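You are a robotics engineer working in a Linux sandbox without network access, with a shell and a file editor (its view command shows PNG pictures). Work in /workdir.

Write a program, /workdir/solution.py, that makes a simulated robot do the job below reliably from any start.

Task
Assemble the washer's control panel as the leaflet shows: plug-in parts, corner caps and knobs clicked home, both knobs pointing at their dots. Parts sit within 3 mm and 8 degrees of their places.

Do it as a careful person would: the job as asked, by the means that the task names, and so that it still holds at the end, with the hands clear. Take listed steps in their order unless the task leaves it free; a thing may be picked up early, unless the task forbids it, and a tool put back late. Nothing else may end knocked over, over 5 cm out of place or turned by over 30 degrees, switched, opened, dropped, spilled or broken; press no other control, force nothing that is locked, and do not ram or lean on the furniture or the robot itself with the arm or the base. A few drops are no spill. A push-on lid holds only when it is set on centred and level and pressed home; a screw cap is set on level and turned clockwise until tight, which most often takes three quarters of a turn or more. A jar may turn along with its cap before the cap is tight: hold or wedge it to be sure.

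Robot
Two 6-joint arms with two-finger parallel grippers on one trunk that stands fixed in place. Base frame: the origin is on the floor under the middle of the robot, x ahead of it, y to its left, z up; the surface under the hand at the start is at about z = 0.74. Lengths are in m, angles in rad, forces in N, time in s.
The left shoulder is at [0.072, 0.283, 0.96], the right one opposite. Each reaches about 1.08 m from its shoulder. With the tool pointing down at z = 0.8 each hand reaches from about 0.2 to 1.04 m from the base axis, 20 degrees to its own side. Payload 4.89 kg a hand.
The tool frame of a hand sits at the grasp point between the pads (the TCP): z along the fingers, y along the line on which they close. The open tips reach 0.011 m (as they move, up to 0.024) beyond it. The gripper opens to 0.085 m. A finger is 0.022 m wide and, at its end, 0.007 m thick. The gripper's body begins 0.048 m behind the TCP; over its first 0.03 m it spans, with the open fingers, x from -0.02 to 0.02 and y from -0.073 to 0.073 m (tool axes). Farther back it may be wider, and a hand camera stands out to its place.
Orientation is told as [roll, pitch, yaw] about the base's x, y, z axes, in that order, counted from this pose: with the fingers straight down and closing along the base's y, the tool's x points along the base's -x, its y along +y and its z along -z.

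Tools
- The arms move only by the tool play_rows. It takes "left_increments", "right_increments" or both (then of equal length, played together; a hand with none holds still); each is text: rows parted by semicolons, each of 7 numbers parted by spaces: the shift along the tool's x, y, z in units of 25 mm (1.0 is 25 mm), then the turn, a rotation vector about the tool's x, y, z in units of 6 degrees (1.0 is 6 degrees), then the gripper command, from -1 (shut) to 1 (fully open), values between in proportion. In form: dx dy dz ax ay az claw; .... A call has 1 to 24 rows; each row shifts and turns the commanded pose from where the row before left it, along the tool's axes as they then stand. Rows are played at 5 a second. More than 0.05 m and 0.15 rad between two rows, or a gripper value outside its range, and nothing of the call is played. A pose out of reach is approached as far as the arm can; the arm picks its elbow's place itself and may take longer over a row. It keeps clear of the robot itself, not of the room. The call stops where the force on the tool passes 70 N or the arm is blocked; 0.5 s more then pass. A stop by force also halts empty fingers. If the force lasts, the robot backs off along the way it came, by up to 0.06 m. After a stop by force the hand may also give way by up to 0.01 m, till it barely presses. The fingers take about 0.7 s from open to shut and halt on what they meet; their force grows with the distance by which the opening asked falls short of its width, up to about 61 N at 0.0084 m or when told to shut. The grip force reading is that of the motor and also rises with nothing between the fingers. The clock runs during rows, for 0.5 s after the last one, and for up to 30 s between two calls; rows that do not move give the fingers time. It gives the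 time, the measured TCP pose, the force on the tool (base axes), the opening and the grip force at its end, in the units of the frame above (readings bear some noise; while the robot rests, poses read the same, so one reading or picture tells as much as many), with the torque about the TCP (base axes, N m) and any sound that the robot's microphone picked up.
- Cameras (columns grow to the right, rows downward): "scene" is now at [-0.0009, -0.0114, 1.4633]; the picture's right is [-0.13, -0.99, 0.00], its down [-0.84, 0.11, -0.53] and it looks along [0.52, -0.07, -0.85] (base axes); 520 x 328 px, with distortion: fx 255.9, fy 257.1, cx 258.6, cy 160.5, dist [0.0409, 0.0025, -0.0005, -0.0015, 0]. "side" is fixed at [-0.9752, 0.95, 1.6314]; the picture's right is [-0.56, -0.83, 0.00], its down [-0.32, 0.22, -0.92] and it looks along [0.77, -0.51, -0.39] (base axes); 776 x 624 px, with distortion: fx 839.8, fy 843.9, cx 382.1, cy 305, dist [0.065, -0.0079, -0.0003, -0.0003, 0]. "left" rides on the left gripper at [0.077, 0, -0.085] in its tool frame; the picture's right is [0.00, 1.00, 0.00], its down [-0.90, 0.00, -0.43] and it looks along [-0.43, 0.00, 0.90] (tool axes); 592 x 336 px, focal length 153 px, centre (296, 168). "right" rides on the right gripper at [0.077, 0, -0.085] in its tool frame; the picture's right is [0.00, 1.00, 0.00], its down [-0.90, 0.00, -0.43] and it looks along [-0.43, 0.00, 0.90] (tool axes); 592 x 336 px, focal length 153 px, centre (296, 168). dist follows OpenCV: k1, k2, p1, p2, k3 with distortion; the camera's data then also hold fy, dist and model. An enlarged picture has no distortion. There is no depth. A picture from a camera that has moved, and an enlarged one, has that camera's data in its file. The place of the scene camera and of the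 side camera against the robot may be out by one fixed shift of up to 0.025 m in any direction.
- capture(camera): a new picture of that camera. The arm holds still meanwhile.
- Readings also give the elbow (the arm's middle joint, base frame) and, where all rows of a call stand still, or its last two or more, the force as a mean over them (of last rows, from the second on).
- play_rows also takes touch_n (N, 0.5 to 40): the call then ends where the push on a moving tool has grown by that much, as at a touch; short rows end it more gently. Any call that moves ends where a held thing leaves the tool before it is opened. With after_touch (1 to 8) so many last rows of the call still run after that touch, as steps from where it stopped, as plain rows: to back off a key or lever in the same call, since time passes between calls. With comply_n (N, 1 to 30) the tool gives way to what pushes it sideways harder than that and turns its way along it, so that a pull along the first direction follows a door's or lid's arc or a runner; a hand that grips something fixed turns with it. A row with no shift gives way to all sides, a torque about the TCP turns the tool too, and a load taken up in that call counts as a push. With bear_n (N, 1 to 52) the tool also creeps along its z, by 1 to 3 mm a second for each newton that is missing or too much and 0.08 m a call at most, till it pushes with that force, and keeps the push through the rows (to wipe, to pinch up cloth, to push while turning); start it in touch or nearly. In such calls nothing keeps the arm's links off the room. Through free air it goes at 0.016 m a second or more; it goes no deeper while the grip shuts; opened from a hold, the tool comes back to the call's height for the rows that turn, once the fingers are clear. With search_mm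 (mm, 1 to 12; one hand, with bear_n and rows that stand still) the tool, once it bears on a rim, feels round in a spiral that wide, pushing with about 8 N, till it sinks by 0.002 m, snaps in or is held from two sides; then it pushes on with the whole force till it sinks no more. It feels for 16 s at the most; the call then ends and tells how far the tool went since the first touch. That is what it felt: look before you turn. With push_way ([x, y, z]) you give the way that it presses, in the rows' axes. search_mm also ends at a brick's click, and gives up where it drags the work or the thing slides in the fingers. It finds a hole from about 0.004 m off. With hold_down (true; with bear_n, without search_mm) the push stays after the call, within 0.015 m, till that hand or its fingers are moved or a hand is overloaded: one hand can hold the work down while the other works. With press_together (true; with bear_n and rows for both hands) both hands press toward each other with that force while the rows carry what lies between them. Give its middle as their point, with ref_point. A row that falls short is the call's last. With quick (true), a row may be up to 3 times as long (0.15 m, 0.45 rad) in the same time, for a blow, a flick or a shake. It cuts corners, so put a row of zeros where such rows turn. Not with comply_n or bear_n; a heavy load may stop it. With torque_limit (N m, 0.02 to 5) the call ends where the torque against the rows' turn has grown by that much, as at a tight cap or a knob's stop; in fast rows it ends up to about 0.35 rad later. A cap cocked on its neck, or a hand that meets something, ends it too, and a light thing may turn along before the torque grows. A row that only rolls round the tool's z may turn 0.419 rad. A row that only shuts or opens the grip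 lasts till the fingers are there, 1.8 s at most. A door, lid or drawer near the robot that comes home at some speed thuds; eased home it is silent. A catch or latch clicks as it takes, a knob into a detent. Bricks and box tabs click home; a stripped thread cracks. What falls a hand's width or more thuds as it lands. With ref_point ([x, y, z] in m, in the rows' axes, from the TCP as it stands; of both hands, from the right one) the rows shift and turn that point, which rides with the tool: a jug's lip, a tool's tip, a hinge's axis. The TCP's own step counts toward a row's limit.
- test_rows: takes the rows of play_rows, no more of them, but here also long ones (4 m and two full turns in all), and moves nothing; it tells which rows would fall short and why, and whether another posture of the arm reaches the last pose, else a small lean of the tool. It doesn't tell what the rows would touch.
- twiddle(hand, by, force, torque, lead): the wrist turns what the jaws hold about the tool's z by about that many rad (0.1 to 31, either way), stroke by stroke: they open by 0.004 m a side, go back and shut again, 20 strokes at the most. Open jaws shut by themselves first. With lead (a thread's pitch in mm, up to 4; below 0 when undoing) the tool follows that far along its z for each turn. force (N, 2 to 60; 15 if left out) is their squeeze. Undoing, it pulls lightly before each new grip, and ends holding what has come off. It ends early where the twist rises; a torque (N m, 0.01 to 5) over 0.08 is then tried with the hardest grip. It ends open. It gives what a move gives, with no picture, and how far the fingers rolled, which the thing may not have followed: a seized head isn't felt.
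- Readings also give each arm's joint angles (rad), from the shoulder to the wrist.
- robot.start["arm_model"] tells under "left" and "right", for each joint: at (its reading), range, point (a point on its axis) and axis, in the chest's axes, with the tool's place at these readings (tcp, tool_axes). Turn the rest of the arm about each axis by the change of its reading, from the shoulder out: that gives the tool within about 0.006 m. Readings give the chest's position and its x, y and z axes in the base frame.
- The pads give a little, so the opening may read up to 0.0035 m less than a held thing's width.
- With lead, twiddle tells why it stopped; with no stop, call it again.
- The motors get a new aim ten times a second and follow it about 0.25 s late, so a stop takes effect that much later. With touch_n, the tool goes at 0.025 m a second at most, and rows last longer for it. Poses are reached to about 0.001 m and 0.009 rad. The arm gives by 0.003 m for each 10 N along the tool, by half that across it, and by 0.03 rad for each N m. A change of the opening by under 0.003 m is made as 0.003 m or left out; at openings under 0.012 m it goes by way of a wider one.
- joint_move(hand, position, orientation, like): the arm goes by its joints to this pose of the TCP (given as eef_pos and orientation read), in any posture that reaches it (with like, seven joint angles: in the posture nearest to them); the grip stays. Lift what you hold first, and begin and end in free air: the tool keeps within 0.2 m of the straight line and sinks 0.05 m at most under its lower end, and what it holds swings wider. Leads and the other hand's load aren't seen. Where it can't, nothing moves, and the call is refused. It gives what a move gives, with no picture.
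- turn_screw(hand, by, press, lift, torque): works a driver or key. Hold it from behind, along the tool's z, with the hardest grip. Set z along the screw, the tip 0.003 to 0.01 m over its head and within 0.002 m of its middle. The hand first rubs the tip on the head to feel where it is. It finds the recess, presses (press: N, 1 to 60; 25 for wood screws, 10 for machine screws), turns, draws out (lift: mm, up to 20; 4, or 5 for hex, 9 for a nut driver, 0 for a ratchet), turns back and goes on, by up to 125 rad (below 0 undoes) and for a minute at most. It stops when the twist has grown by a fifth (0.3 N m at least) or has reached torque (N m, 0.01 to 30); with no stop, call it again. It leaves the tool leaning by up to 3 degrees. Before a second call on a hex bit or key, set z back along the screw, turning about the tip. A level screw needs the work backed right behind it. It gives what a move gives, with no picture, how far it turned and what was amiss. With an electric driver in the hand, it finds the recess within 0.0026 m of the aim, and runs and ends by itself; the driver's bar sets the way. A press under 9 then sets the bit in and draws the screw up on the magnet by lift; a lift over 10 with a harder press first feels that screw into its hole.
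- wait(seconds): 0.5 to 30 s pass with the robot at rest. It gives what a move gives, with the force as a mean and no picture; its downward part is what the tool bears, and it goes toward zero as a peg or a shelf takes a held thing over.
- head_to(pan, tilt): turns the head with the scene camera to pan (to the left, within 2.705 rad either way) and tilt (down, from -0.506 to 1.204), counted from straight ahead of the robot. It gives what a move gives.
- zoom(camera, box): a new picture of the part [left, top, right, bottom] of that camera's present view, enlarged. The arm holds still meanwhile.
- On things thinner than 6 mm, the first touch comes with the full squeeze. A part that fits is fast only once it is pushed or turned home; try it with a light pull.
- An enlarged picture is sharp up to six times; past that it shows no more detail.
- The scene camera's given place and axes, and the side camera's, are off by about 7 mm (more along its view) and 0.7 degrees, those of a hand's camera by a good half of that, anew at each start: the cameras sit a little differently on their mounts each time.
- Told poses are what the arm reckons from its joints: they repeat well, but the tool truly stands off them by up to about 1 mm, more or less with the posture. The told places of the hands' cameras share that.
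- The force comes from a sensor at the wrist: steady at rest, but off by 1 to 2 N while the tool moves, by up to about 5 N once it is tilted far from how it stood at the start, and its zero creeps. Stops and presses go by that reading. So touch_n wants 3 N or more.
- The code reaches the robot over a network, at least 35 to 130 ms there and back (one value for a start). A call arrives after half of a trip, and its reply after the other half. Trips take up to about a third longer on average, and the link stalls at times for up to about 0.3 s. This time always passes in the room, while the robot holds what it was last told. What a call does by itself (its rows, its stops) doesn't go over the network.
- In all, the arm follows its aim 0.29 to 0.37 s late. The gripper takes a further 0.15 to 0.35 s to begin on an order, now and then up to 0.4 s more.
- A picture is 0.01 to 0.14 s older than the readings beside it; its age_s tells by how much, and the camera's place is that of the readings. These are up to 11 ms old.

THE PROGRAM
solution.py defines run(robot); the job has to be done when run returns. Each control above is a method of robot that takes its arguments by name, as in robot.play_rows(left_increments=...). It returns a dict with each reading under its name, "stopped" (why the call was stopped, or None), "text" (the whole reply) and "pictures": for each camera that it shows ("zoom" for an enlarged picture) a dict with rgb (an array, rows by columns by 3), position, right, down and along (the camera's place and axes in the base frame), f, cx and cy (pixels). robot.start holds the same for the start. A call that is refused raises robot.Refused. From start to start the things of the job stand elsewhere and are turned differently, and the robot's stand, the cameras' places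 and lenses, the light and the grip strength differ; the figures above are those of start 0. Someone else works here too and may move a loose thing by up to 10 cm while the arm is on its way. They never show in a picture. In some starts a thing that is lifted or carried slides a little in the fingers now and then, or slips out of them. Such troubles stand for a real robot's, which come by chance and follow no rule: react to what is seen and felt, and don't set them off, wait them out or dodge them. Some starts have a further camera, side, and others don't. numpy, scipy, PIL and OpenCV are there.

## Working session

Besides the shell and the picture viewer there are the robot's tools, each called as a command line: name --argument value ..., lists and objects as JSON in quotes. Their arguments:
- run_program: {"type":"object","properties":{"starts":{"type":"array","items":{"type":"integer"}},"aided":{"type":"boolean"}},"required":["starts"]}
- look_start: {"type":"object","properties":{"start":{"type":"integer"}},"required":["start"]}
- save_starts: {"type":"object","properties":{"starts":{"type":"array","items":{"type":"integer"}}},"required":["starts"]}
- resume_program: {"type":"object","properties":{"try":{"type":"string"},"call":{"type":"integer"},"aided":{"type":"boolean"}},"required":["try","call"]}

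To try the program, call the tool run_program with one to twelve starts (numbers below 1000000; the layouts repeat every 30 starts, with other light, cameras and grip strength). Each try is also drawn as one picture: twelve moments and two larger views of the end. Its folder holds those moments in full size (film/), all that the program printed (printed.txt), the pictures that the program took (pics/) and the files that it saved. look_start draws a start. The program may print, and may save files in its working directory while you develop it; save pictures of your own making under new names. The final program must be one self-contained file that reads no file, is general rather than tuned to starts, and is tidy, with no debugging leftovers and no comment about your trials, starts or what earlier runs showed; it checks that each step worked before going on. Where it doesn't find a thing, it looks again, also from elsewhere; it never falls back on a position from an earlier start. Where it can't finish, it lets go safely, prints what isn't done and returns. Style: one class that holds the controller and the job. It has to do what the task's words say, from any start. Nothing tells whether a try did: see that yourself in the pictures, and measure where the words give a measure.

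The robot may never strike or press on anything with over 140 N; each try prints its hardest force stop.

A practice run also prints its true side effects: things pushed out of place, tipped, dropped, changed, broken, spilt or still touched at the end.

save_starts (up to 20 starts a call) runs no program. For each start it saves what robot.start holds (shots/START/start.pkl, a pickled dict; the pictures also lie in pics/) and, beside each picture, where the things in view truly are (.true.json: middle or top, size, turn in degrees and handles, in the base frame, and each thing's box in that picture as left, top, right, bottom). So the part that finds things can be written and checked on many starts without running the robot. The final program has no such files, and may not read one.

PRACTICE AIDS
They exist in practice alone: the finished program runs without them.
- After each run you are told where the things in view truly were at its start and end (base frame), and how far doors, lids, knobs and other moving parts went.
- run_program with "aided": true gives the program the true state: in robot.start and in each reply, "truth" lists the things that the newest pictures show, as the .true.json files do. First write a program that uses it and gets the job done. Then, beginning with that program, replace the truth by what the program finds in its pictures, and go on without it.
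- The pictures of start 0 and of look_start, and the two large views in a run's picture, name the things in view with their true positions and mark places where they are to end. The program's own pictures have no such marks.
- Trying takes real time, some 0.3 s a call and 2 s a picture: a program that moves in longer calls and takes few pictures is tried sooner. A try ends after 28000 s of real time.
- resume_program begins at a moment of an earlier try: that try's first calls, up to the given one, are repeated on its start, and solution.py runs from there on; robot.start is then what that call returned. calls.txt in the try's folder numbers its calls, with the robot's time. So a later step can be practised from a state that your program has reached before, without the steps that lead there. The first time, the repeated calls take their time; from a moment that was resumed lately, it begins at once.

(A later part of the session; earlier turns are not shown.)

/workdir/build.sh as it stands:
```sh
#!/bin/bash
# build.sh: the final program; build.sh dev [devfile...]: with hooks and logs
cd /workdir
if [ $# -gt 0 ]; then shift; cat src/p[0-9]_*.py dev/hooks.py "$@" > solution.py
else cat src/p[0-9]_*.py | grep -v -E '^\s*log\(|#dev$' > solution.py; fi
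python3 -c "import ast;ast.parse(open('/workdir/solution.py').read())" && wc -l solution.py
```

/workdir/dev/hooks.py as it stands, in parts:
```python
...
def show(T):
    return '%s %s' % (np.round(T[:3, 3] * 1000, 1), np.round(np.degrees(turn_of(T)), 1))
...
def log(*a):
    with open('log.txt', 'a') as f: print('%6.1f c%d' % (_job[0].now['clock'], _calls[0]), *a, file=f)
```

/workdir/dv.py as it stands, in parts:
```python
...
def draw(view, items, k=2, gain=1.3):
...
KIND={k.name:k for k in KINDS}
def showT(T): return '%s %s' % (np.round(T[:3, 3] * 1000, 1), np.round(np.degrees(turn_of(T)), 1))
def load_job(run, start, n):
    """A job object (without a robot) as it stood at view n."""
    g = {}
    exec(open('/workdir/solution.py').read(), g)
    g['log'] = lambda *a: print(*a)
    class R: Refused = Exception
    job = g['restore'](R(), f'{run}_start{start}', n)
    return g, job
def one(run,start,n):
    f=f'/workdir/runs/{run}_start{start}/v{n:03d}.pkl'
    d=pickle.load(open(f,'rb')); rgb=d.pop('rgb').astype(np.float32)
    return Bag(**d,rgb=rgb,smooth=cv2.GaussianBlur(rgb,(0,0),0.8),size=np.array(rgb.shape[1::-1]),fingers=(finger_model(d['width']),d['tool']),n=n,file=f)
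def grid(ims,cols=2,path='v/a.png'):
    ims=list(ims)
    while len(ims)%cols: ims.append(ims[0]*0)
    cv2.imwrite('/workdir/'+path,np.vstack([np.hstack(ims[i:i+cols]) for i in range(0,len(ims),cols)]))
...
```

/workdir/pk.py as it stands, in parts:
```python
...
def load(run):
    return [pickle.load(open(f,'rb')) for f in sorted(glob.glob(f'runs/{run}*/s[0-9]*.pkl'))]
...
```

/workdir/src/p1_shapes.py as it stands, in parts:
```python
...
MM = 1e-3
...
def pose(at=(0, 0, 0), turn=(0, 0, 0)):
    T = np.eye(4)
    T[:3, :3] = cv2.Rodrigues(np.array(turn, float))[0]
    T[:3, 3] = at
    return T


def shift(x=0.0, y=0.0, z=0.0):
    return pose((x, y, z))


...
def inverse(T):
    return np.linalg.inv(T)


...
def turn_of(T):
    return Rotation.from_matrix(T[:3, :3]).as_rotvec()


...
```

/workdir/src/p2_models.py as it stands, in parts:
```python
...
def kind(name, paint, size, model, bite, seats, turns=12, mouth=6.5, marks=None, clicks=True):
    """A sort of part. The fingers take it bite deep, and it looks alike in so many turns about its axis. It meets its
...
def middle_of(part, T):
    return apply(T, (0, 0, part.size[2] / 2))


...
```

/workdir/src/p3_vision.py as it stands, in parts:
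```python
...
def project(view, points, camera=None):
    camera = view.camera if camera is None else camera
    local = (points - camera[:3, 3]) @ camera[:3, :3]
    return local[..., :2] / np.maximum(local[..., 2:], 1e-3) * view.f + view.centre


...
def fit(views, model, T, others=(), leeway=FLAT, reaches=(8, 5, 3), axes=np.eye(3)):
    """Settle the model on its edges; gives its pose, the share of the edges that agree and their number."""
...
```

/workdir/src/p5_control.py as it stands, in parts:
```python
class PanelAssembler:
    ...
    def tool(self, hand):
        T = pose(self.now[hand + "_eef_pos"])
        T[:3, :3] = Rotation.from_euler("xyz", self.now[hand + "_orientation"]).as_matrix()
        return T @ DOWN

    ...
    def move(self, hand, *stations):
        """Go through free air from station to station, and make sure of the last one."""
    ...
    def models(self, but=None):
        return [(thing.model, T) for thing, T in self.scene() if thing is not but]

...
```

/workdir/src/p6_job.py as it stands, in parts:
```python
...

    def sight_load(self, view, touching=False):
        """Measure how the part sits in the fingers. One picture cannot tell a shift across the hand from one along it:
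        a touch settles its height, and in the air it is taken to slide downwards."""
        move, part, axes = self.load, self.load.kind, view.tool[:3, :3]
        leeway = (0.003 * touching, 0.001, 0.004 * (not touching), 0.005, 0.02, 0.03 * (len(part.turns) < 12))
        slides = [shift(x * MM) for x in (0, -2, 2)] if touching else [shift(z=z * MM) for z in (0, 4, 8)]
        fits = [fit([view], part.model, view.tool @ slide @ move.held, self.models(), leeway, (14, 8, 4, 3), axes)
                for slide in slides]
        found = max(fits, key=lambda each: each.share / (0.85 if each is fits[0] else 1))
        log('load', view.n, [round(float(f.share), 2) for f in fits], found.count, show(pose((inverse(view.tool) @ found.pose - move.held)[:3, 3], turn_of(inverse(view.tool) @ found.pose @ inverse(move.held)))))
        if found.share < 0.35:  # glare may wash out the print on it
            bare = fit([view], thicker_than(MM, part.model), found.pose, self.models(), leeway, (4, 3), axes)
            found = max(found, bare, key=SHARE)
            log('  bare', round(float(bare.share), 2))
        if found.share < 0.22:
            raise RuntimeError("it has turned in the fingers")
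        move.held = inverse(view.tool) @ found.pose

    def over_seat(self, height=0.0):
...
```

```bash
cd /workdir && sed -n 484,530p runs/039_start154/log.txt | sed -e 's/  */ /g' | cut -c1-190; grep -h "search" runs/03[89]_start*/log.txt | sed -e 's/  */ /g' | cut -c1-200
```

```text
1079.5 c715 ~ None stopped in row 6 (left hand): TOUCH
1079.5 c715 push 20 [-8.7 3.6 13.5] [0.3 0.7 0.1] [1.8, -1.8, 1.0] 0.0156
1081.7 c718 load 261 [0.16, 0.25, 0.07] 173 [-0. 0.1 4.1] [-0.2 8.7 -0. ]
1081.7 c718 bare 0.23
1081.7 c718 board 261 0.65 124 [-2.1 -3.8 0. ] [ 0. 0. -2.1]
1081.7 c718 off [ 6.8 -2.6 14.6] [4. 7.7 1.9]
1083.3 c720 load 262 [0.31, 0.15, 0.11] 161 [ 0. -0. -4.1] [-0.2 -8.7 0. ]
1083.3 c720 bare 0.3
1083.3 c720 board 262 0.91 188 [0.1 0.2 0. ] [ 0. 0. -0.]
1083.3 c720 off [ 4.6 -1.9 19.4] [-4.2 -8. 0.1]
1084.9 c722 load 263 [0.31, 0.35, 0.1] 139 [ 0. -0. 0.] [-0.1 0. -0. ]
1084.9 c722 bare 0.31
1084.9 c722 board 263 0.95 111 [-0.2 0. 0. ] [ 0. 0. -0.]
1084.9 c722 off [-2.5 1.8 21.5] [ 0.1 -0.1 0.1]
1086.2 c724 load 264 [0.3, 0.31, 0.12] 136 [-0. 0. -0.] [-0.1 -0.1 -0. ]
1086.2 c724 bare 0.3
1086.2 c724 board 264 0.93 116 [-0.1 -0.3 0. ] [0. 0. 0.]
1086.2 c724 off [ 0.5 -0. 18.1] [ 0.1 -0.3 -0. ]
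1088.0 c725 ~ None stopped in row 5 (left hand): TOUCH
1088.0 c725 push 4 [ 0.1 0. 13.2] [ 0.1 -0.2 0. ] [2.3, -0.2, 0.5] 0.0156
1089.5 c726 ~ None stopped in row 5 (left hand): TOUCH
1089.5 c726 push 12 [ 0.1 0. 13.2] [ 0.1 -0.2 0. ] [2.2, -0.2, 1.0] 0.0156
1091.3 c727 ~ None stopped in row 6 (left hand): TOUCH
1091.3 c727 push 20 [ 0.1 0. 13.2] [ 0.1 -0.2 0. ] [1.5, -0.3, 1.6] 0.0156
1091.3 c728 load 265 [0.32, 0.32, 0.32] 126 [-1. -0. -0.] [ 0. -3. -0.]
1091.3 c728 bare 0.31
1091.3 c728 board 265 0.94 112 [0. 0.2 0. ] [0. 0. 0.]
1091.3 c728 off [ 0.6 -0.3 12.4] [-1.4 -2.9 0.1]
1100.2 c729 search ['the left tool went since the first touch: [-0.0074, 0.008, -0.0001]'] [5.4, -3.3, 8.0] [-8.1 6.3 12.5] [-1.5 -2.8 -0.2]
1102.1 c730 ~ None stopped in row 6 (left hand): TOUCH
1102.1 c730 push 20 [-8.4 6.4 12.7] [-1.6 -2.7 -0.2] [3.5, -3.3, 0.3] 0.0156
1104.2 c733 load 266 [0.16, 0.16, 0.11] 142 [-0. 0.1 1.6] [0. 3.5 0. ]
1104.2 c733 bare 0.16
1104.2 c733 TROUBLE corner cap it has turned in the fingers
1104.2 c733 route 0.0 0.0
1104.2 c733 route 0.0 0.0
1109.7 c735 ~ None stopped in row 6 (left hand): TOUCH
1109.7 c735 put True [-1. -0. 10.8] [ 0.1 0.4 -0. ] 0.0156 [1.2, -1.0, 0.9]
1138.8 c751 newcomer -0.0
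1142.1 c754 examine corner cap 273 [(0.92, [0.0, 0.0, 1.0]), (0.56, [0.0, -0.0, -1.0]), (0.4, [0.0, 1.0, -0.0]), (0.35, [-0.1, -1.0, -0.0])]
1142.1 c754 mark 273 0.92 0.165
1142.1 c754 PLAN corner cap plumb left [349.7 154.9 740. ] [0. 0. 0.] -> [ 431.2 -209.2 784. ] [ 0. 0. 46.5] score 10.2 w 16.0 +9.0
1149.2 c756 pick 274 0.79 153 [-0.1 -0.1 0. ] [0. 0. 0.] 0.0252
1152.8 c758 down [ 0.7 -0.2 -1.6] [-0.2 -0. -0.1]
1154.5 c759 gripped 0.016 51.5 [0.7, 0.1, 0.4]
1154.5 c760 load 275 [0.44, 0.32, 0.44] 164 [ 0.6 -0.1 0. ] [-0.2 1.3 0. ]
1154.5 c760 route 0.0 0.0
1077.7 c714 search ['the left tool went since the first touch: [-0.0089, 0.0053, 0.0]'] [-1.0, -8.9, 3.6] [-8.7 3.7 13.4] [0.1 0.5 0.1]
1100.2 c729 search ['the left tool went since the first touch: [-0.0074, 0.008, -0.0001]'] [5.4, -3.3, 8.0] [-8.1 6.3 12.5] [-1.5 -2.8 -0.2]
```

```bash
cd /workdir && sed -n 455,484p runs/039_start154/log.txt | sed -e 's/  */ /g' | cut -c1-190; sed -n 530,548p runs/039_start154/log.txt | sed -e 's/  */ /g' | cut -c1-190; cat dv.py | sed -n 1,33p
```

```text
1058.0 c699 bare 0.26
1058.0 c700 board 255 0.82 365 [ 0. -0.1 0. ] [0. 0. 0.]
1059.5 c702 load 256 [0.19, 0.23, 0.18] 178 [-0. -0.1 -0.5] [-0.2 -8.5 0. ]
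1059.5 c702 bare 0.24
1059.5 c702 board 256 0.86 169 [ 0. -0.1 0. ] [ 0. 0. -0.1]
1059.5 c702 off [ 1.7 -1.3 19.4] [-4.5 -7.8 0.3]
1061.0 c704 load 257 [0.22, 0.35, 0.28] 150 [-0. -0.1 -0.3] [-0.7 -9.4 -0. ]
1061.0 c704 bare 0.36
1061.0 c704 board 257 0.72 150 [-0.1 -0.3 0. ] [0. 0. 0.]
1061.0 c704 off [-2.7 2.3 21.6] [-4.1 -8.5 0. ]
1062.5 c706 load 258 [0.35, 0.36, 0.05] 132 [-0. -0. -0.1] [ 0. -0.1 0. ]
1062.5 c706 bare 0.32
1062.5 c706 board 258 0.9 108 [0. 0.5 0. ] [ 0. 0. -0.1]
1062.5 c706 off [-2.6 0.9 19.1] [0.3 0.3 0.1]
1063.8 c708 load 259 [0.35, 0.35, 0.14] 131 [-0. 0. 0.] [-0.1 -0. -0. ]
1063.8 c708 bare 0.32
1063.8 c708 board 259 0.94 106 [ 0.1 -0.4 0. ] [0. 0. 0.1]
1063.8 c708 off [-0.9 0.9 18.9] [ 0.3 0.2 -0. ]
1067.1 c710 ~ None stopped in row 7 (left hand): TOUCH
1067.1 c710 push 4 [ 1. -0.3 10.6] [ 0.4 0.2 -0. ] [2.2, -0.2, -0.3] 0.0156
1068.7 c711 ~ None stopped in row 5 (left hand): TOUCH
1068.7 c711 push 12 [ 0.9 -0.2 10.7] [0.4 0.3 0. ] [1.4, -0.5, 1.1] 0.0156
1070.5 c712 ~ None stopped in row 6 (left hand): TOUCH
1070.5 c712 push 20 [ 0.9 -0.2 10.7] [0.4 0.3 0. ] [1.5, -0.4, 1.8] 0.0156
1070.5 c713 load 260 [0.29, 0.32, 0.29] 135 [ 1.5 -0. -0. ] [-0.2 0.1 -0. ]
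1070.5 c713 bare 0.29
1070.5 c713 board 260 0.94 115 [ 0.1 -0.1 0. ] [ 0. 0. -0.]
1070.5 c713 off [ 0.8 -0.3 13.1] [ 0.6 0.3 -0.1]
1077.7 c714 search ['the left tool went since the first touch: [-0.0089, 0.0053, 0.0]'] [-1.0, -8.9, 3.6] [-8.7 3.7 13.4] [0.1 0.5 0.1]
1079.5 c715 ~ None stopped in row 6 (left hand): TOUCH
1154.5 c760 route 0.0 0.0
1157.9 c762 load 276 [0.28, 0.23, 0.17] 160 [ 0. -0.1 -0. ] [ 0.3 0. -0. ]
1157.9 c762 bare 0.28
1157.9 c763 board 277 0.77 367 [-0.3 -0.2 0. ] [0. 0. 0.2]
1159.3 c765 load 278 [0.25, 0.25, 0.14] 152 [0. 0.1 0. ] [-0.3 -0. -0. ]
1159.3 c765 bare 0.26
1159.3 c765 board 278 0.6 92 [0.2 0.4 0. ] [ 0. 0. -0.1]
1159.3 c765 off [-0.3 -0.4 18.1] [-0.5 -0.3 0.2]
1160.6 c767 load 279 [0.28, 0.25, 0.2] 151 [ 0. 0. -0.1] [-0.3 -0.2 -0. ]
1160.6 c767 bare 0.28
1160.6 c767 board 279 0.61 90 [0.2 0.2 0. ] [ 0. 0. -0.]
1160.6 c767 off [-0.2 -0.3 18.4] [-0.3 -0.2 0.2]
1162.8 c768 ~ None stopped in row 6 (left hand): TOUCH
1162.8 c768 push 4 [ 0.2 0.4 11.1] [-0.2 -0.2 0.2] [0.4, 0.5, 0.1] 0.016
1164.3 c769 ~ None stopped in row 5 (left hand): TOUCH
1164.3 c769 push 12 [0.3 0.9 9.9] [ 0.2 -0.3 0.2] [0.8, -0.3, -0.4] 0.016
1166.9 c770 ~ snap stopped in row 10 (left hand): TOUCH
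1166.9 c770 push 20 [0.6 1.1 0.4] [ 0.5 -0.1 0.1] [-1.4, 3.0, 1.2] 0.016
1177.8 c778 seen 280 3 [-0.1 -0.1 0. ] [0. 0. 0.2] 0.96 [0.2 0.9 0.2] [0. 0. 0.]
# offline helpers
import sys, pickle, glob
exec(open('/workdir/src/p1_shapes.py').read())
import os
if os.path.exists('/workdir/src/p2_models.py'): exec(open('/workdir/src/p2_models.py').read())
exec(open('/workdir/src/p3_vision.py').read())
exec(open('/workdir/src/p4_arm.py').read())
from pk import load, show
from mont import mont
def mkview(p, mount=np.zeros(6), gain=1.0):
    C=np.eye(4); C[:3,:3]=Rotation.from_matrix(np.array([p['right'],p['down'],p['along']]).T).as_matrix(); C[:3,3]=p['position']
    rgb=p['rgb'].astype(np.float32)*np.float32(gain)
    return Bag(fingers=([],np.eye(4)),tool=C@inverse(LENS),told=C,camera=C@pose(mount[:3],mount[3:6]),f=p['f'],centre=np.array([p['cx'],p['cy']])-0.5,rgb=rgb,smooth=cv2.GaussianBlur(rgb,(0,0),0.8),size=np.array(rgb.shape[1::-1]))
def draw(view, items, k=2, gain=1.3):
    im=cv2.resize(np.clip(view.rgb[...,::-1]*gain,0,255).astype(np.uint8),None,fx=k,fy=k,interpolation=cv2.INTER_CUBIC)
    for model,T,others in items:
        e=outline(view,model,T,others,4.0)
        if not len(e.points): continue
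        match(e,T,3); ok=(np.abs(misses(e,T))<1.3)&(e.weight>0.5)
        for p,o in zip(project(view,apply(T,e.points)),ok):
            cv2.circle(im,tuple(np.int32(((p+0.5)*k-0.5)*16)),14,(0,255,0) if o else (255,0,255),-1,cv2.LINE_AA,4)
    return im
def views(run, start=None):
    out=[]
    for f in sorted(glob.glob(f'/workdir/runs/{run}_start{start if start is not None else "*"}/v[0-9]*.pkl')):
        d=pickle.load(open(f,'rb')); rgb=d.pop('rgb').astype(np.float32)
        out.append(Bag(**d,rgb=rgb,smooth=cv2.GaussianBlur(rgb,(0,0),0.8),size=np.array(rgb.shape[1::-1]),fingers=(finger_model(d['width']),d['tool']),n=int(f[-7:-4]),file=f))
    return out
def bgr(v,gain=1.0,text=None):
    im=np.clip(v.rgb[...,::-1]*gain,0,255).astype(np.uint8).copy()
    cv2.putText(im,text or f"{v.n} {v.hand[0]} {v.tag[-30:]}",(3,14),0,0.5,(0,255,255),1); return im
KIND={k.name:k for k in KINDS}
def showT(T): return '%s %s' % (np.round(T[:3, 3] * 1000, 1), np.round(np.degrees(turn_of(T)), 1))
```

```bash
cd /workdir && cat > t29.py <<'EOF'
from dv import *
ims=[]
for n in (253,254,256,258,276,278):
    v=one('039','154',n)
    part=KIND[v.load[0]]; T=v.tool@v.load[1]
    c=project(v,middle_of(part,T)[None])[0]
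    im=draw(v,[(part.model,T,[])],k=2,gain=1.5); raw=draw(v,[],k=2,gain=1.5)
    def crop(i):
        return cv2.getRectSubPix(i,(330,330),(float(c[0]*2),float(c[1]*2)))
    a=np.vstack([crop(raw),crop(im)]); cv2.putText(a,str(n),(3,16),0,0.6,(0,255,255),2); ims.append(a)
grid(ims,6)
EOF
python3 t29.py; sed -n 446,455p runs/039_start154/log.txt | sed -e 's/  */ /g' | cut -c1-190
```

```text
1043.2 c690 examine corner cap 251 [(0.94, [0.0, 0.0, 1.0]), (0.58, [0.0, -0.0, -1.0]), (0.41, [0.1, 1.0, -0.0]), (0.36, [-0.1, -1.0, -0.0])]
1043.2 c690 mark 251 0.94 0.164
1043.2 c690 PLAN corner cap plumb left [358.8 149.4 740. ] [0. 0. 0.] -> [ 449.9 -222.8 784. ] [ 0. 0. -8.4] score 10.3 w 16.0 +9.0
1048.2 c692 pick 252 0.91 152 [-0.2 -0.2 0. ] [0. 0. 0.] 0.0244
1052.9 c695 down [ 0.3 -0.4 0. ] [-0.1 0.2 0.2]
1054.3 c696 gripped 0.0156 52.0 [0.7, -0.1, -0.5]
1054.3 c697 load 253 [0.45, 0.45, 0.45] 158 [ 0.5 -0.2 0. ] [0. 1.2 0. ]
1054.3 c697 route 0.0 0.0
1058.0 c699 load 254 [0.28, 0.12, 0.18] 198 [-0. 0.1 -6.2] [ 0.2 -15.1 -0. ]
1058.0 c699 bare 0.26
```

View /workdir/v/a.png

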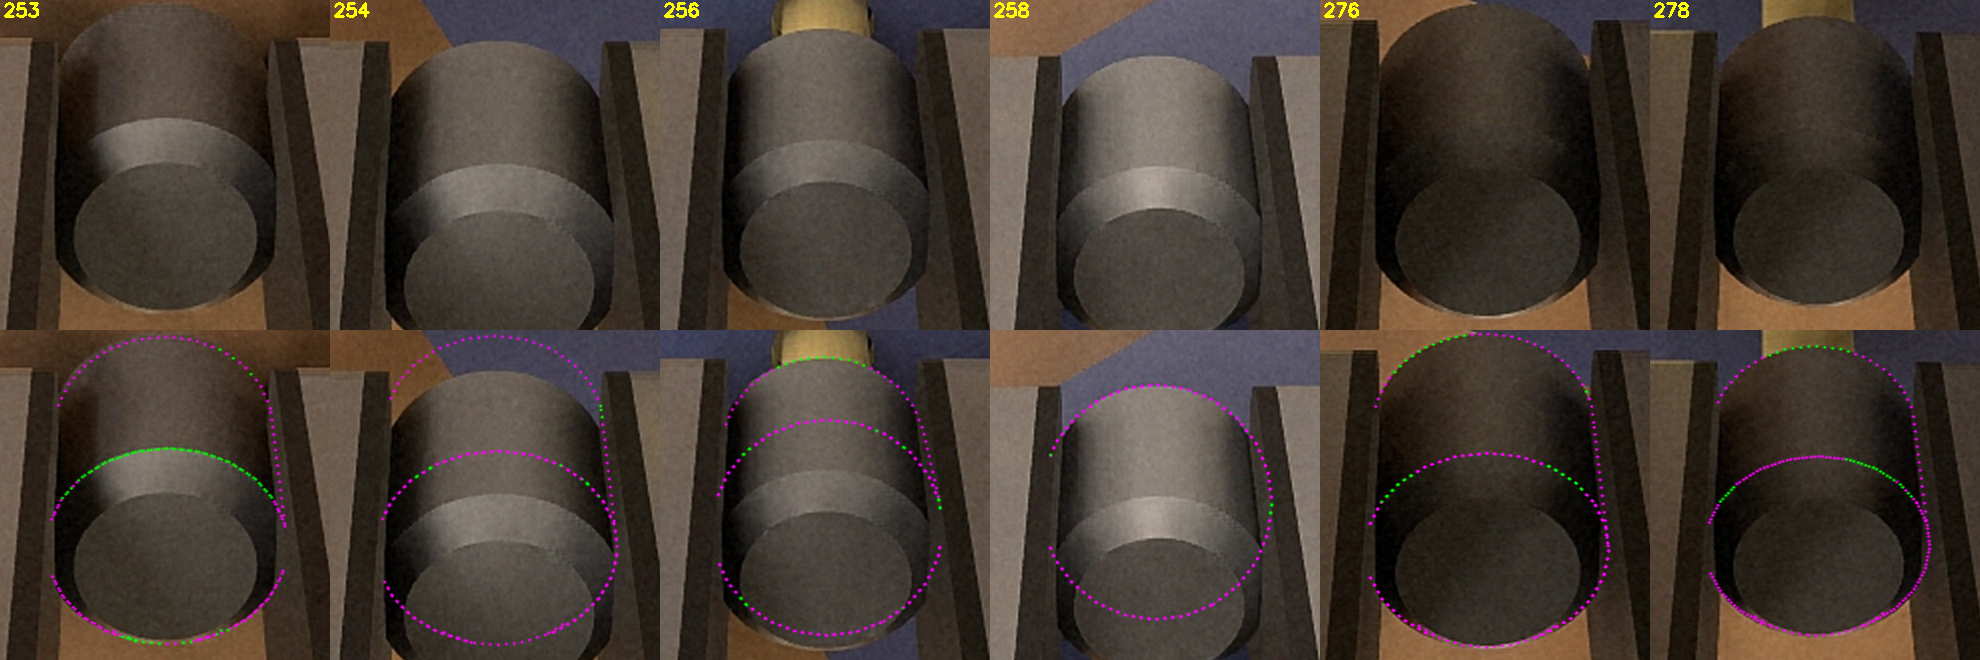

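```bash
cd /workdir && grep -n "^def fit" -A32 src/p3_vision.py; grep -n "^def outline" -A52 src/p3_vision.py; cat > t30.py <<'EOF'
import re,glob,numpy as np
for f in sorted(glob.glob('runs/0[23]*_start*/log.txt')):
    if f[5:8]<'024': continue
    name=None; L=open(f).read().split('\n')
    for i,l in enumerate(L):
        m=re.search(r'PLAN (.*?) (plumb|tipping|odd|leaning)',l)
        if m: name=m.group(1); first=0
        m=re.search(r' load (\d+) (\[.*?\]) (\d+) \[(.*?)\] \[(.*?)\]',l)
        if m:
            first+=1
            t=np.array(m.group(4).split(),float); r=np.array(m.group(5).split(),float)
            if first in(2,3) and (np.abs(t).max()>1.6 or np.abs(r).max()>4): print(f[5:-8],name,first,m.group(1),m.group(2),t,r)
EOF
python3 t30.py
```

```text
158:def fit(views, model, T, others=(), leeway=FLAT, reaches=(8, 5, 3), axes=np.eye(3)):
159-    """Settle the model on its edges; gives its pose, the share of the edges that agree and their number."""
160-    def moved(x):
161-        return nudged(T, np.r_[axes @ x[:3], axes @ x[3:]])
162-
163-    share, count = 0.0, 0
164-    for reach in reaches:
165-        sets = [match(e, T, reach) for e in (outline(v, model, T, others) for v in views) if len(e.points)]
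166-        count = sum(len(e.points) for e in sets)
167-        if count < 12:
168-            return Bag(pose=T, share=0.0, count=count)
169-        weight = np.concatenate([e.weight for e in sets])
170-        T = moved(solve(lambda x: np.concatenate([misses(e, moved(x)) for e in sets]), weight, leeway, reach / 2))
171-        share = np.mean((np.abs(np.concatenate([misses(e, T) for e in sets])) < 1.3) * weight)
172-    return Bag(pose=T, share=share, count=count)
173-
174-
175-def sweep(view, model, poses, others=(), radius=0.01):
176-    """Slide the model over the table round each of the poses; gives (score, pose) for each, the best first."""
177-    pixel = np.linalg.norm(poses[0][:3, 3] - view.camera[:3, 3]) / view.f
178-    step = max(2.0 * pixel, radius / 12)
179-    toned = tones(cv2.GaussianBlur(view.rgb, (0, 0), 0.6 * step / pixel))
180-    slopes = [cv2.Sobel(toned, cv2.CV_32F, *order) * (0.3 * step / pixel) for order in ((1, 0), (0, 1))]
181-    line = np.arange(-np.ceil(radius / step), np.ceil(radius / step) + 1) * step
182-    grid = np.array([(x, y, 0.0) for x in line for y in line])
183-    results = []
184-    for T in poses:
185-        edges = outline(view, model, T, others, spacing=6.0)
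186-        if len(edges.points) < 10:
187-            results.append((0.0, T))
188-            continue
189-        some = slice(None, None, len(edges.points) // 250 + 1)
190-        pixels = project(view, apply(T, edges.points[some]) + grid[:, None])
75:def outline(view, model, T, others=(), spacing=5.0):
76-    """Points on the model's visible edges, each with its direction in the picture and the contrast expected."""
77-    eye = view.camera[:3, 3]
78-    local_eye = apply(inverse(T), eye)
79-    lines = [segments(b, local_eye) for body in model for b in (body, *body.holes)]
80-    a, b = np.vstack([line[0] for line in lines]), np.vstack([line[1] for line in lines])
81-    run = project(view, apply(T, b)) - project(view, apply(T, a))
82-    length = np.minimum(np.linalg.norm(run, axis=1), 1500.0)
83-    ends = np.cumsum(length)
84-    marks = np.arange(spacing / 2, ends[-1], spacing)
85-    k = np.searchsorted(ends, marks)
86-    points = b[k] + (a[k] - b[k]) * ((ends[k] - marks) / length[k])[:, None]
87-    pixels = project(view, apply(T, points))
88-    keep = in_frame(view, pixels)
89-    points, pixels, normals = points[keep], pixels[keep], unit(run[k[keep]])[:, ::-1] * (1, -1)
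90-    ways = rays(view, np.vstack([pixels, pixels - 1.5 * normals, pixels + 1.5 * normals]))
91-    depth, colour, owner = (x.reshape(3, len(points), *x.shape[1:])
92-                            for x in cast([(model, T), view.fingers, *others], eye, ways))
93-    contrast = tones(colour[2]) - tones(colour[1])
94-    strength = np.linalg.norm(contrast, axis=1)
95-    distance = np.linalg.norm(apply(T, points) - eye, axis=1)
96-    keep = (depth[0] > distance - 0.4 * MM) & (strength > 0.1) & (owner == 0).any(0)
97-    keep &= ~((owner > 0) & (depth < distance - 3 * MM)).any(0)
98-    return Bag(view=view, points=points[keep], normals=normals[keep], contrast=unit(contrast[keep]),
99-               strength=strength[keep])
100-
101-
102-# ---------------------------------------------------------------- fitting models to pictures
103-
104-
105-def sample(image, pixels):
106-    pixels = np.asarray(pixels, np.float32)
107-    flat = pixels.reshape(-1, 2)
108-    rows = np.vstack([flat, np.zeros((-len(flat) % 256 + 256, 2), np.float32)]).reshape(-1, 256, 2)
109-    values = cv2.remap(image, rows, None, cv2.INTER_LINEAR, borderMode=cv2.BORDER_REPLICATE)
110-    return values.reshape(-1, *image.shape[2:])[:len(flat)].reshape(*pixels.shape[:-1], *image.shape[2:])
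111-
112-
113-def match(edges, T, reach):
114-    """Find each predicted edge point in the picture, within reach pixels across the edge."""
115-    view, steps = edges.view, np.arange(-reach - 3, reach + 4)
116-    pixels = project(view, apply(T, edges.points))
117-    across = pixels[:, None] + steps[:, None] * edges.normals[:, None]
118-    along = 1.5 * edges.normals[:, None, ::-1] * (1, -1)
119-    profile = sum(sample(view.smooth, across + side * along) for side in (-1, 0, 1)) / 3
120-    toned = tones(profile)
121-    score = np.einsum("nkc,nc->nk", toned[:, 4:] - toned[:, :-4], edges.contrast)[:, 1:-1]
122-    slope = np.linalg.norm(profile[:, 2:] - profile[:, :-2], axis=2)[:, 1:-1]
123-    before, peak, after = slope[:, :-2], slope[:, 1:-1], slope[:, 2:]
124-    score = np.where((peak >= before) & (peak > after), score / np.minimum(edges.strength, 0.6)[:, None], 0.0)
125-    best = (np.minimum(score, 0.8) * (1 - 0.4 * (steps[3:-3] / reach) ** 2)).argmax(1)
126-    rows = np.arange(len(best))
127-    before, peak, after = before[rows, best], peak[rows, best], after[rows, best]
024_start54 white button 2 193 [0.4, 0.4, 0.24] [ 0.  -0.1  2.2] [ 0.3 -0.   0. ]
024_start54 fascia 2 249 [0.8, 0.82, 0.8] [-0.   0.1  3.8] [ 0.5  0.4 -0.2]
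024_start60 display 2 138 [0.77, 0.77, 0.17] [-0.   0.   1.9] [-0.1 -0.2 -0.1]
025_start68 display 2 142 [0.79, 0.79, 0.21] [ 0.  -0.1  2.7] [ 0.2 -0.1 -0. ]
025_start68 knob 2 400 [0.83, 0.83, 0.08] [ 0.  -0.  -0.4] [  0.1   0.  -13.5]
025_start85 knob 2 316 [0.64, 0.84, 0.24] [ 0.  -0.  -0.6] [-0.1  0.  16. ]
025_start90 blue relay 3 106 [0.26, 0.61, 0.6] [0.  0.4 6.1] [-0.9  0.  -0.5]
029_start94 fascia 3 275 [0.86, 0.87, 0.87] [-0.   0.   6.8] [-0.1  0.  -0.2]
029_start94 fascia 2 353 [0.93, 0.93, 0.93] [ 0.  -0.4  2. ] [0.7 1.6 0. ]
029_start94 knob 2 443 [0.84, 0.85, 0.07] [-0.  -0.  -0.5] [ 0.   0.1 14.5]
029_start97 display 2 152 [0.82, 0.82, 0.2] [0.  0.1 2. ] [-0.2  0.  -0.1]
029_start98 fascia 2 243 [0.93, 0.93, 0.93] [-0.   0.1 -1.7] [-0.1 -1.   0.1]
029_start98 fascia 2 323 [0.94, 0.93, 0.93] [-0.  -0.2  2.2] [0.  1.3 0.3]
029_start98 fascia 2 358 [0.92, 0.91, 0.92] [-0.  -0.4  3.3] [0.5 2.  0.6]
029_start98 fascia 2 378 [0.92, 0.92, 0.92] [ 0.  -0.4  2.3] [0.6 1.3 0.6]
029_start98 fascia 2 399 [0.92, 0.91, 0.92] [ 0.  -0.3  2.8] [0.2 1.7 0.6]
029_start99 blue relay 2 72 [0.65, 0.65, 0.59] [-0.   0.1  1.9] [-0.2 -1.2 -0.3]
031_start104 display 2 192 [0.88, 0.88, 0.27] [0.  0.  3.2] [ 0.1 -0.3 -0.2]
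031_start106 yellow relay 3 38 [0.6, 0.69, 0.69] [-0.  -0.3  9. ] [ 0.5  6.  -0.1]
031_start109 knob 2 417 [0.8, 0.8, 0.07] [ 0.   0.  -0.2] [-0.   0.  -6.7]
031_start91 orange relay 2 71 [0.46, 0.47, 0.21] [-0.  -0.3  2. ] [ 0.9 -0.1  0.7]
031_start91 blue relay 2 88 [0.47, 0.47, 0.39] [0.  0.1 3.2] [-0.  -0.4 -0.3]
031_start91 knob 2 319 [0.77, 0.77, 0.28] [-0.   0.  -0.7] [  0.1   0.2 -15.5]
031_start93 corner cap 2 283 [0.5, 0.49, 0.12] [ 0.  -0.   2.2] [ 0.1  4.6 -0. ]
037_start115 display 2 111 [0.77, 0.77, 0.77] [ 0.  -0.1  3.8] [0.1 0.  0.3]
037_start115 knob 2 243 [0.79, 0.79, 0.09] [ 0.  -0.  -0.1] [ 0.1  0.  -7.2]
038_start126 blue relay 2 88 [0.83, 0.83, 0.83] [0.  0.  2.7] [-0.1  0.   0.2]
038_start129 fuse 2 126 [0.71, 0.72, 0.28] [-0.  -0.1  2.6] [ 0.2 -0.   0.4]
038_start129 display 2 141 [0.81, 0.81, 0.15] [-0.  -0.   2.1] [ 0.  0. -0.]
038_start131 yellow relay 2 36 [0.69, 0.77, 0.28] [-0.  -0.   3.6] [0.1 2.4 0.1]
038_start131 fuse 2 97 [0.71, 0.71, 0.32] [ 0.  -0.   2.1] [-0.1  0.   0.1]
038_start131 white button 2 171 [0.46, 0.46, 0.27] [ 0. -0.  3.] [-0. -0. -0.]
038_start132 white button 2 228 [0.49, 0.49, 0.23] [-0.  -0.1  1.8] [0.2 0.1 0. ]
038_start134 orange relay 2 78 [0.27, 0.32, 0.21] [ 0.   0.  -2.5] [ -1.2 -12.4  -0.5]
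039_start135 fascia 2 217 [0.85, 0.88, 0.86] [-0.   0.   2.3] [ 0.2 -0.1  0. ]
039_start151 yellow relay 2 40 [0.72, 0.72, 0.34] [-0.   0.   1.8] [-0.2 -0.   0. ]
039_start151 display 2 147 [0.37, 0.36, 0.13] [ 0.  -0.1  2. ] [ 0.2 -0.1 -0. ]
039_start152 blue relay 3 79 [0.32, 0.41, 0.39] [0.  0.7 8. ] [-0.8  7.3  0.2]
039_start152 red button 2 156 [0.56, 0.56, 0.2] [ 0.  -0.1  2. ] [0.2 0.2 0. ]
039_start154 corner cap 2 254 [0.28, 0.12, 0.18] [-0.   0.1 -6.2] [  0.2 -15.1  -0. ]
039_start154 corner cap 3 256 [0.19, 0.23, 0.18] [-0.  -0.1 -0.5] [-0.2 -8.5  0. ]
```

```bash
cd /workdir && cat > t31.py <<'EOF'
from dv import *
def trial(run,start,n):
    g,job=load_job(run,start,n); v=one(run,start,n); move=job.load; part=move.kind; axes=v.tool[:3,:3]
    print(run,start,n,part.name,'held',showT(move.held))
    ims=[]
    for name,leeway in (('air',(0,0.001,0.004,0.005,0.02,0.03*(len(part.turns)<12))),('x',(0.003,0.001,0,0.005,0.02,0.03*(len(part.turns)<12)))):
      for s in ([shift(z=z*MM) for z in (0,-2,-4,-6,-8,4)] if name=='air' else [shift(x*MM) for x in (0,-2,-4,2)]):
        f=fit([v],part.model,v.tool@s@move.held,job.models(),leeway,(14,8,4,3),axes)
        d=pose((inverse(v.tool)@f.pose-move.held)[:3,3],turn_of(inverse(v.tool)@f.pose@inverse(move.held)))
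        print('  ',name,np.round(s[:3,3]*1000),round(float(f.share),2),showT(d))
        c=project(v,middle_of(part,v.tool@move.held)[None])[0]
        im=cv2.getRectSubPix(draw(v,[(part.model,f.pose,[])],k=1,gain=1.5),(200,220),(float(c[0]),float(c[1])))
        cv2.putText(im,f'{name} {np.round(s[:3,3]*1000)}',(3,14),0,0.4,(0,255,255),1); ims.append(im)
    return ims
grid(trial('039','154',254)+trial('038','134',78),10)
EOF
python3 t31.py; grep -n "load\|off \|push" runs/038_start134/log.txt | sed -n 11,34p | cut -c1-160
```

```text
039 154 254 corner cap held [ 1.  -0.1 29.6] [ -46.  -173.     0.7]
   air [0. 0. 0.] 0.28 [-0.   0.1 -6.2] [  0.2 -15.1  -0. ]
   air [ 0.  0. -2.] 0.49 [-0.  -0.  -4.7] [ 0.2 -0.1  0. ]
   air [ 0.  0. -4.] 0.47 [-0.  -0.  -4.7] [ 0.2 -0.1  0. ]
   air [ 0.  0. -6.] 0.48 [ 0.  -0.  -4.7] [ 0.2 -0.2 -0. ]
   air [ 0.  0. -8.] 0.49 [-0.  -0.  -4.7] [ 0.2 -0.  -0. ]
   air [0. 0. 4.] 0.12 [-0.  -0.1  6.2] [ 0.2  5.1 -0. ]
   x [0. 0. 0.] 0.29 [-3.5  0.1  0. ] [-1.9 -9.2  0.1]
   x [-2.  0.  0.] 0.55 [-2.7  0.1  0. ] [0.2 1.8 0. ]
   x [-4.  0.  0.] 0.55 [-2.7  0.1  0. ] [0.2 1.8 0. ]
   x [2. 0. 0.] 0.12 [2.6 0.8 0. ] [-0.3  2.4  0. ]
038 134 78 orange relay held [ 1.1 -0.1 35.3] [-179.9    0.2    1.1]
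   air [0. 0. 0.] 0.27 [0.  0.2 0.1] [-0.8  0.  -0.2]
   air [ 0.  0. -2.] 0.27 [-0.   0.2  0.1] [-1.1  0.  -0.4]
   air [ 0.  0. -4.] 0.09 [-0.   1.9 -4.3] [ -1.6  -0.5 -11.5]
   air [ 0.  0. -6.] 0.11 [ 0.   0.5 -4.2] [-1.5  0.8 -2.4]
   air [ 0.  0. -8.] 0.09 [ 0.   1.2 -5.1] [-1.3  2.  -7.7]
   air [0. 0. 4.] 0.32 [ 0.   0.  -2.5] [ -1.2 -12.4  -0.5]
   x [0. 0. 0.] 0.29 [ 0.1  0.1 -0. ] [-0.7  0.  -0.2]
   x [-2.  0.  0.] 0.32 [ 0.1 -0.1  0. ] [0.4 0.3 0.6]
   x [-4.  0.  0.] 0.11 [-3.2  0.3  0. ] [-0.4  2.9 -0.5]
   x [2. 0. 0.] 0.36 [-1.3 -0.   0. ] [  0.2 -11.6   0.2]
43: 313.7 c168   push 20 [-1.  -0.1  3.5] [-0.2 -0.1 -0. ] [0.6, 0.1, -1.3] 0.0167
45: 316.1 c169   push 30 [-1.1 -0.1 -0. ] [-0.2 -0.2 -0. ] [1.1, 0.1, 0.2] 0.0167
69: 405.0 c218 load 77 [0.78, 0.77, 0.79] 256 [ 0.6 -0.  -0. ] [-0.   0.6 -0.4]
70: 409.6 c220 load 78 [0.27, 0.32, 0.21] 299 [ 0.   0.  -2.5] [ -1.2 -12.4  -0.5]
73: 411.4 c223 load 80 [0.36, 0.35, 0.3] 245 [-0.   0.6  0.1] [0.4 0.1 0.2]
75: 411.4 c223 off [ 0.1 -1.  11.9] [ 0.1 -0.4 -0.2]
76: 412.8 c225 load 81 [0.36, 0.36, 0.3] 248 [-0.  -0.4 -0. ] [ 1.1 -0.1  0.6]
78: 412.8 c225 off [ 0.2 -0.6 12.1] [ 1.3 -0.3 -0.6]
79: 414.2 c227 load 82 [0.35, 0.36, 0.3] 244 [ 0.  -0.4  0.1] [0.8 0.1 0.4]
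82: 414.2 c227 off [-0.5 -0.1 12.4] [ 1.2  0.8 -0.2]
83: 415.6 c229 load 83 [0.37, 0.38, 0.36] 241 [-0.  -0.8  0.1] [1.1 0.7 0.8]
85: 415.6 c229 off [-0.2  0.3 11.9] [ 0.7 -0.4 -0.7]
87: 418.5 c231   push 4 [-0.3  0.2  9.2] [ 0.1 -0.2 -0.2] [0.8, 0.1, -1.5] 0.0167
89: 420.2 c232   push 12 [-0.2 -0.   8.1] [ 0.1 -0.2 -0.3] [0.9, 0.6, -0.8] 0.0167
91: 422.1 c233   push 20 [-0.1  0.   7.8] [ 0.2 -0.5 -0.4] [1.3, 0.3, -0.8] 0.0167
93: 424.3 c234   push 30 [-0.1  0.   7.4] [ 0.4 -0.4 -0.2] [0.7, 0.0, 0.8] 0.0167
95: 426.2 c235   push 40 [-0.1 -0.2  6.1] [ 0.2 -0.5 -0.8] [1.2, 0.2, -0.5] 0.017
131: 592.7 c321 load 108 [0.71, 0.71, 0.71] 241 [ 0.6 -0.1 -0. ] [0.1 0.6 0.2]
132: 595.6 c323 load 109 [0.72, 0.72, 0.29] 252 [ 0.   0.1 -0. ] [-0.2 -0.1 -0. ]
134: 597.7 c326 load 111 [0.69, 0.68, 0.38] 210 [-0.  -0.  -0.2] [ 0.1 -0.6  0.1]
162: 739.2 c397 load 131 [0.82, 0.59, 0.82] 238 [ 0.7 -0.1  0. ] [-0.   0.5 -0. ]
163: 742.1 c399 load 132 [0.82, 0.82, 0.24] 240 [ 0.  0. -0.] [ 0.1 -0.2 -0. ]
165: 743.8 c402 load 134 [0.86, 0.37, 0.29] 196 [ 0.  0. -0.] [-0.   0.  -0.1]
167: 743.8 c402 off [ 0.7 -0.8 11.2] [-0.1 -0.5  0.3]
```

View /workdir/v/a.png

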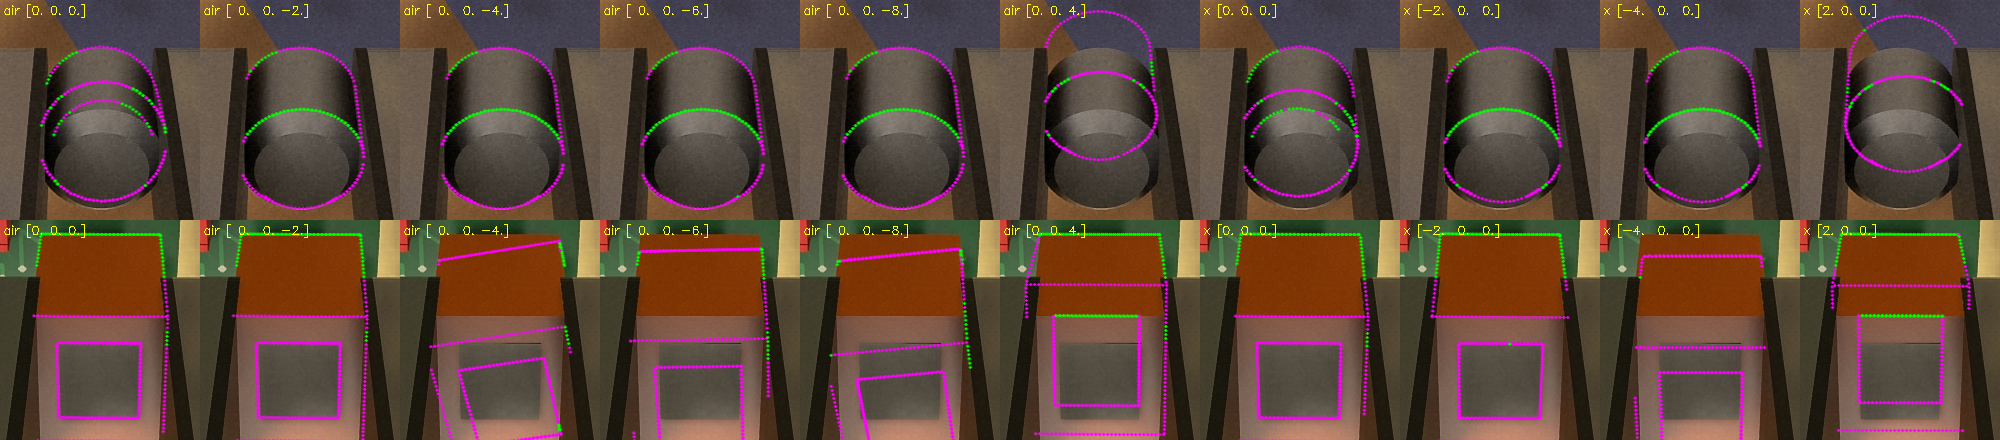

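```bash
cd /workdir && cp -r src src_bak9 && python3 - <<'EOF'
p='src/p6_job.py'; s=open(p).read()
old=s[s.index('    def sight_load(self'):s.index('        if found.share < 0.35:  # glare')]
new='''    def sight_load(self, view, touching=False):
        """Measure how the part sits in the fingers. One picture cannot tell a shift across the hand from one along it:
        a touch settles its height, and in the air it is taken to slide downwards unless it seems to have risen."""
        move, part, axes = self.load, self.load.kind, view.tool[:3, :3]
        leeway = (0.003 * touching, 0.001, 0.004 * (not touching), 0.005, 0.02, 0.03 * (len(part.turns) < 12))
        slides = [shift(x * MM) for x in (0, -2, 2)] if touching else [shift(z=z * MM) for z in (0, 4, 8, -4)]
        fits = [fit([view], part.model, view.tool @ slide @ move.held, self.models(), leeway, (14, 8, 4, 3), axes)
                for slide in slides]

        def merit(each):
            tilt = turn_of(inverse(view.tool) @ each.pose @ inverse(move.held))[1]
            return each.share / (0.85 if each is fits[0] else 1) / (1 + abs(tilt) / 0.4)

        found = max(fits, key=merit)
        log('load', view.n, [round(float(f.share), 2) for f in fits], found.count, show(pose((inverse(view.tool) @ found.pose - move.held)[:3, 3], turn_of(inverse(view.tool) @ found.pose @ inverse(move.held)))))
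        if (inverse(view.tool) @ found.pose - move.held)[2, 3] < -2.5 * MM:
            return self.sight_load(view, touching=True)
'''
s=s.replace(old,new); open(p,'w').write(s)
EOF
./build.sh dev; nproc; cat > t32.py <<'EOF'
from dv import *
import re
from multiprocessing import Pool
cases=[]
for f in sorted(glob.glob('runs/0[23]*_start*/log.txt')):
    if f[5:8] not in ('029','031','037','038','039'): continue
    for l in open(f):
        m=re.search(r' load (\d+) \[(.*?)\] (\d+) \[(.*?)\] \[(.*?)\]',l)
        if m:
            sh=[float(x) for x in m.group(2).split(',')]; t=np.array(m.group(4).split(),float); r=np.array(m.group(5).split(),float)
            if sh[0]<0.36 or sh[0]/0.85<max(sh) or np.abs(t).max()>1.6 or np.abs(r[:2]).max()>3: cases.append((f[5:8],f[14:-8],int(m.group(1)),sh,t,r))
print(len(cases),flush=True)
def go(c):
    run,start,n,sh,t,r=c
    try: g,job=load_job(run,start,n)
    except Exception as e: return None
    v=one(run,start,n); out=[]; g['log']=lambda *a: out.append(a)
    touching='pick' in v.tag or (abs(t[0])>0.05 and abs(t[2])<0.05)
    held=job.load.held.copy(); name=job.load.kind.name
    try: job.sight_load(v,touching); err=''
    except RuntimeError as e: err='ERR'
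    new=job.load.held; dt=(new-held)[:3,3]*1000; dr=np.degrees(turn_of(new@inverse(held)))
    if np.abs(dt-t).max()>1.0 or np.abs(dr-r).max()>2.5:
        return f'{run}_{start} v{n} {name} touch={touching} old {sh} {t} {r} | new {[o[2] for o in out]} {np.round(dt,1)} {np.round(dr,1)} {err}'
with Pool(2) as p:
    for r in p.imap(go,cases):
        if r: print(re.sub(' +',' ',r),flush=True)
EOF
timeout 560 python3 t32.py
```

```text
1853 solution.py
2
94multiprocessing.pool.RemoteTraceback: 
"""
Traceback (most recent call last):
  File "/workdir/t32.py", line 24, in go
    return f'{run}_{start} v{n} {name} touch={touching} old {sh} {t} {r} | new {[o[2] for o in out]} {np.round(dt,1)} {np.round(dr,1)} {err}'
                                                                                 ~^^^
IndexError: tuple index out of range
"""

The above exception was the direct cause of the following exception:

Traceback (most recent call last):
  File "/workdir/t32.py", line 26, in <module>
    for r in p.imap(go,cases):
             ~~~~~~^^^^^^^^^^
IndexError: tuple index out of range
```

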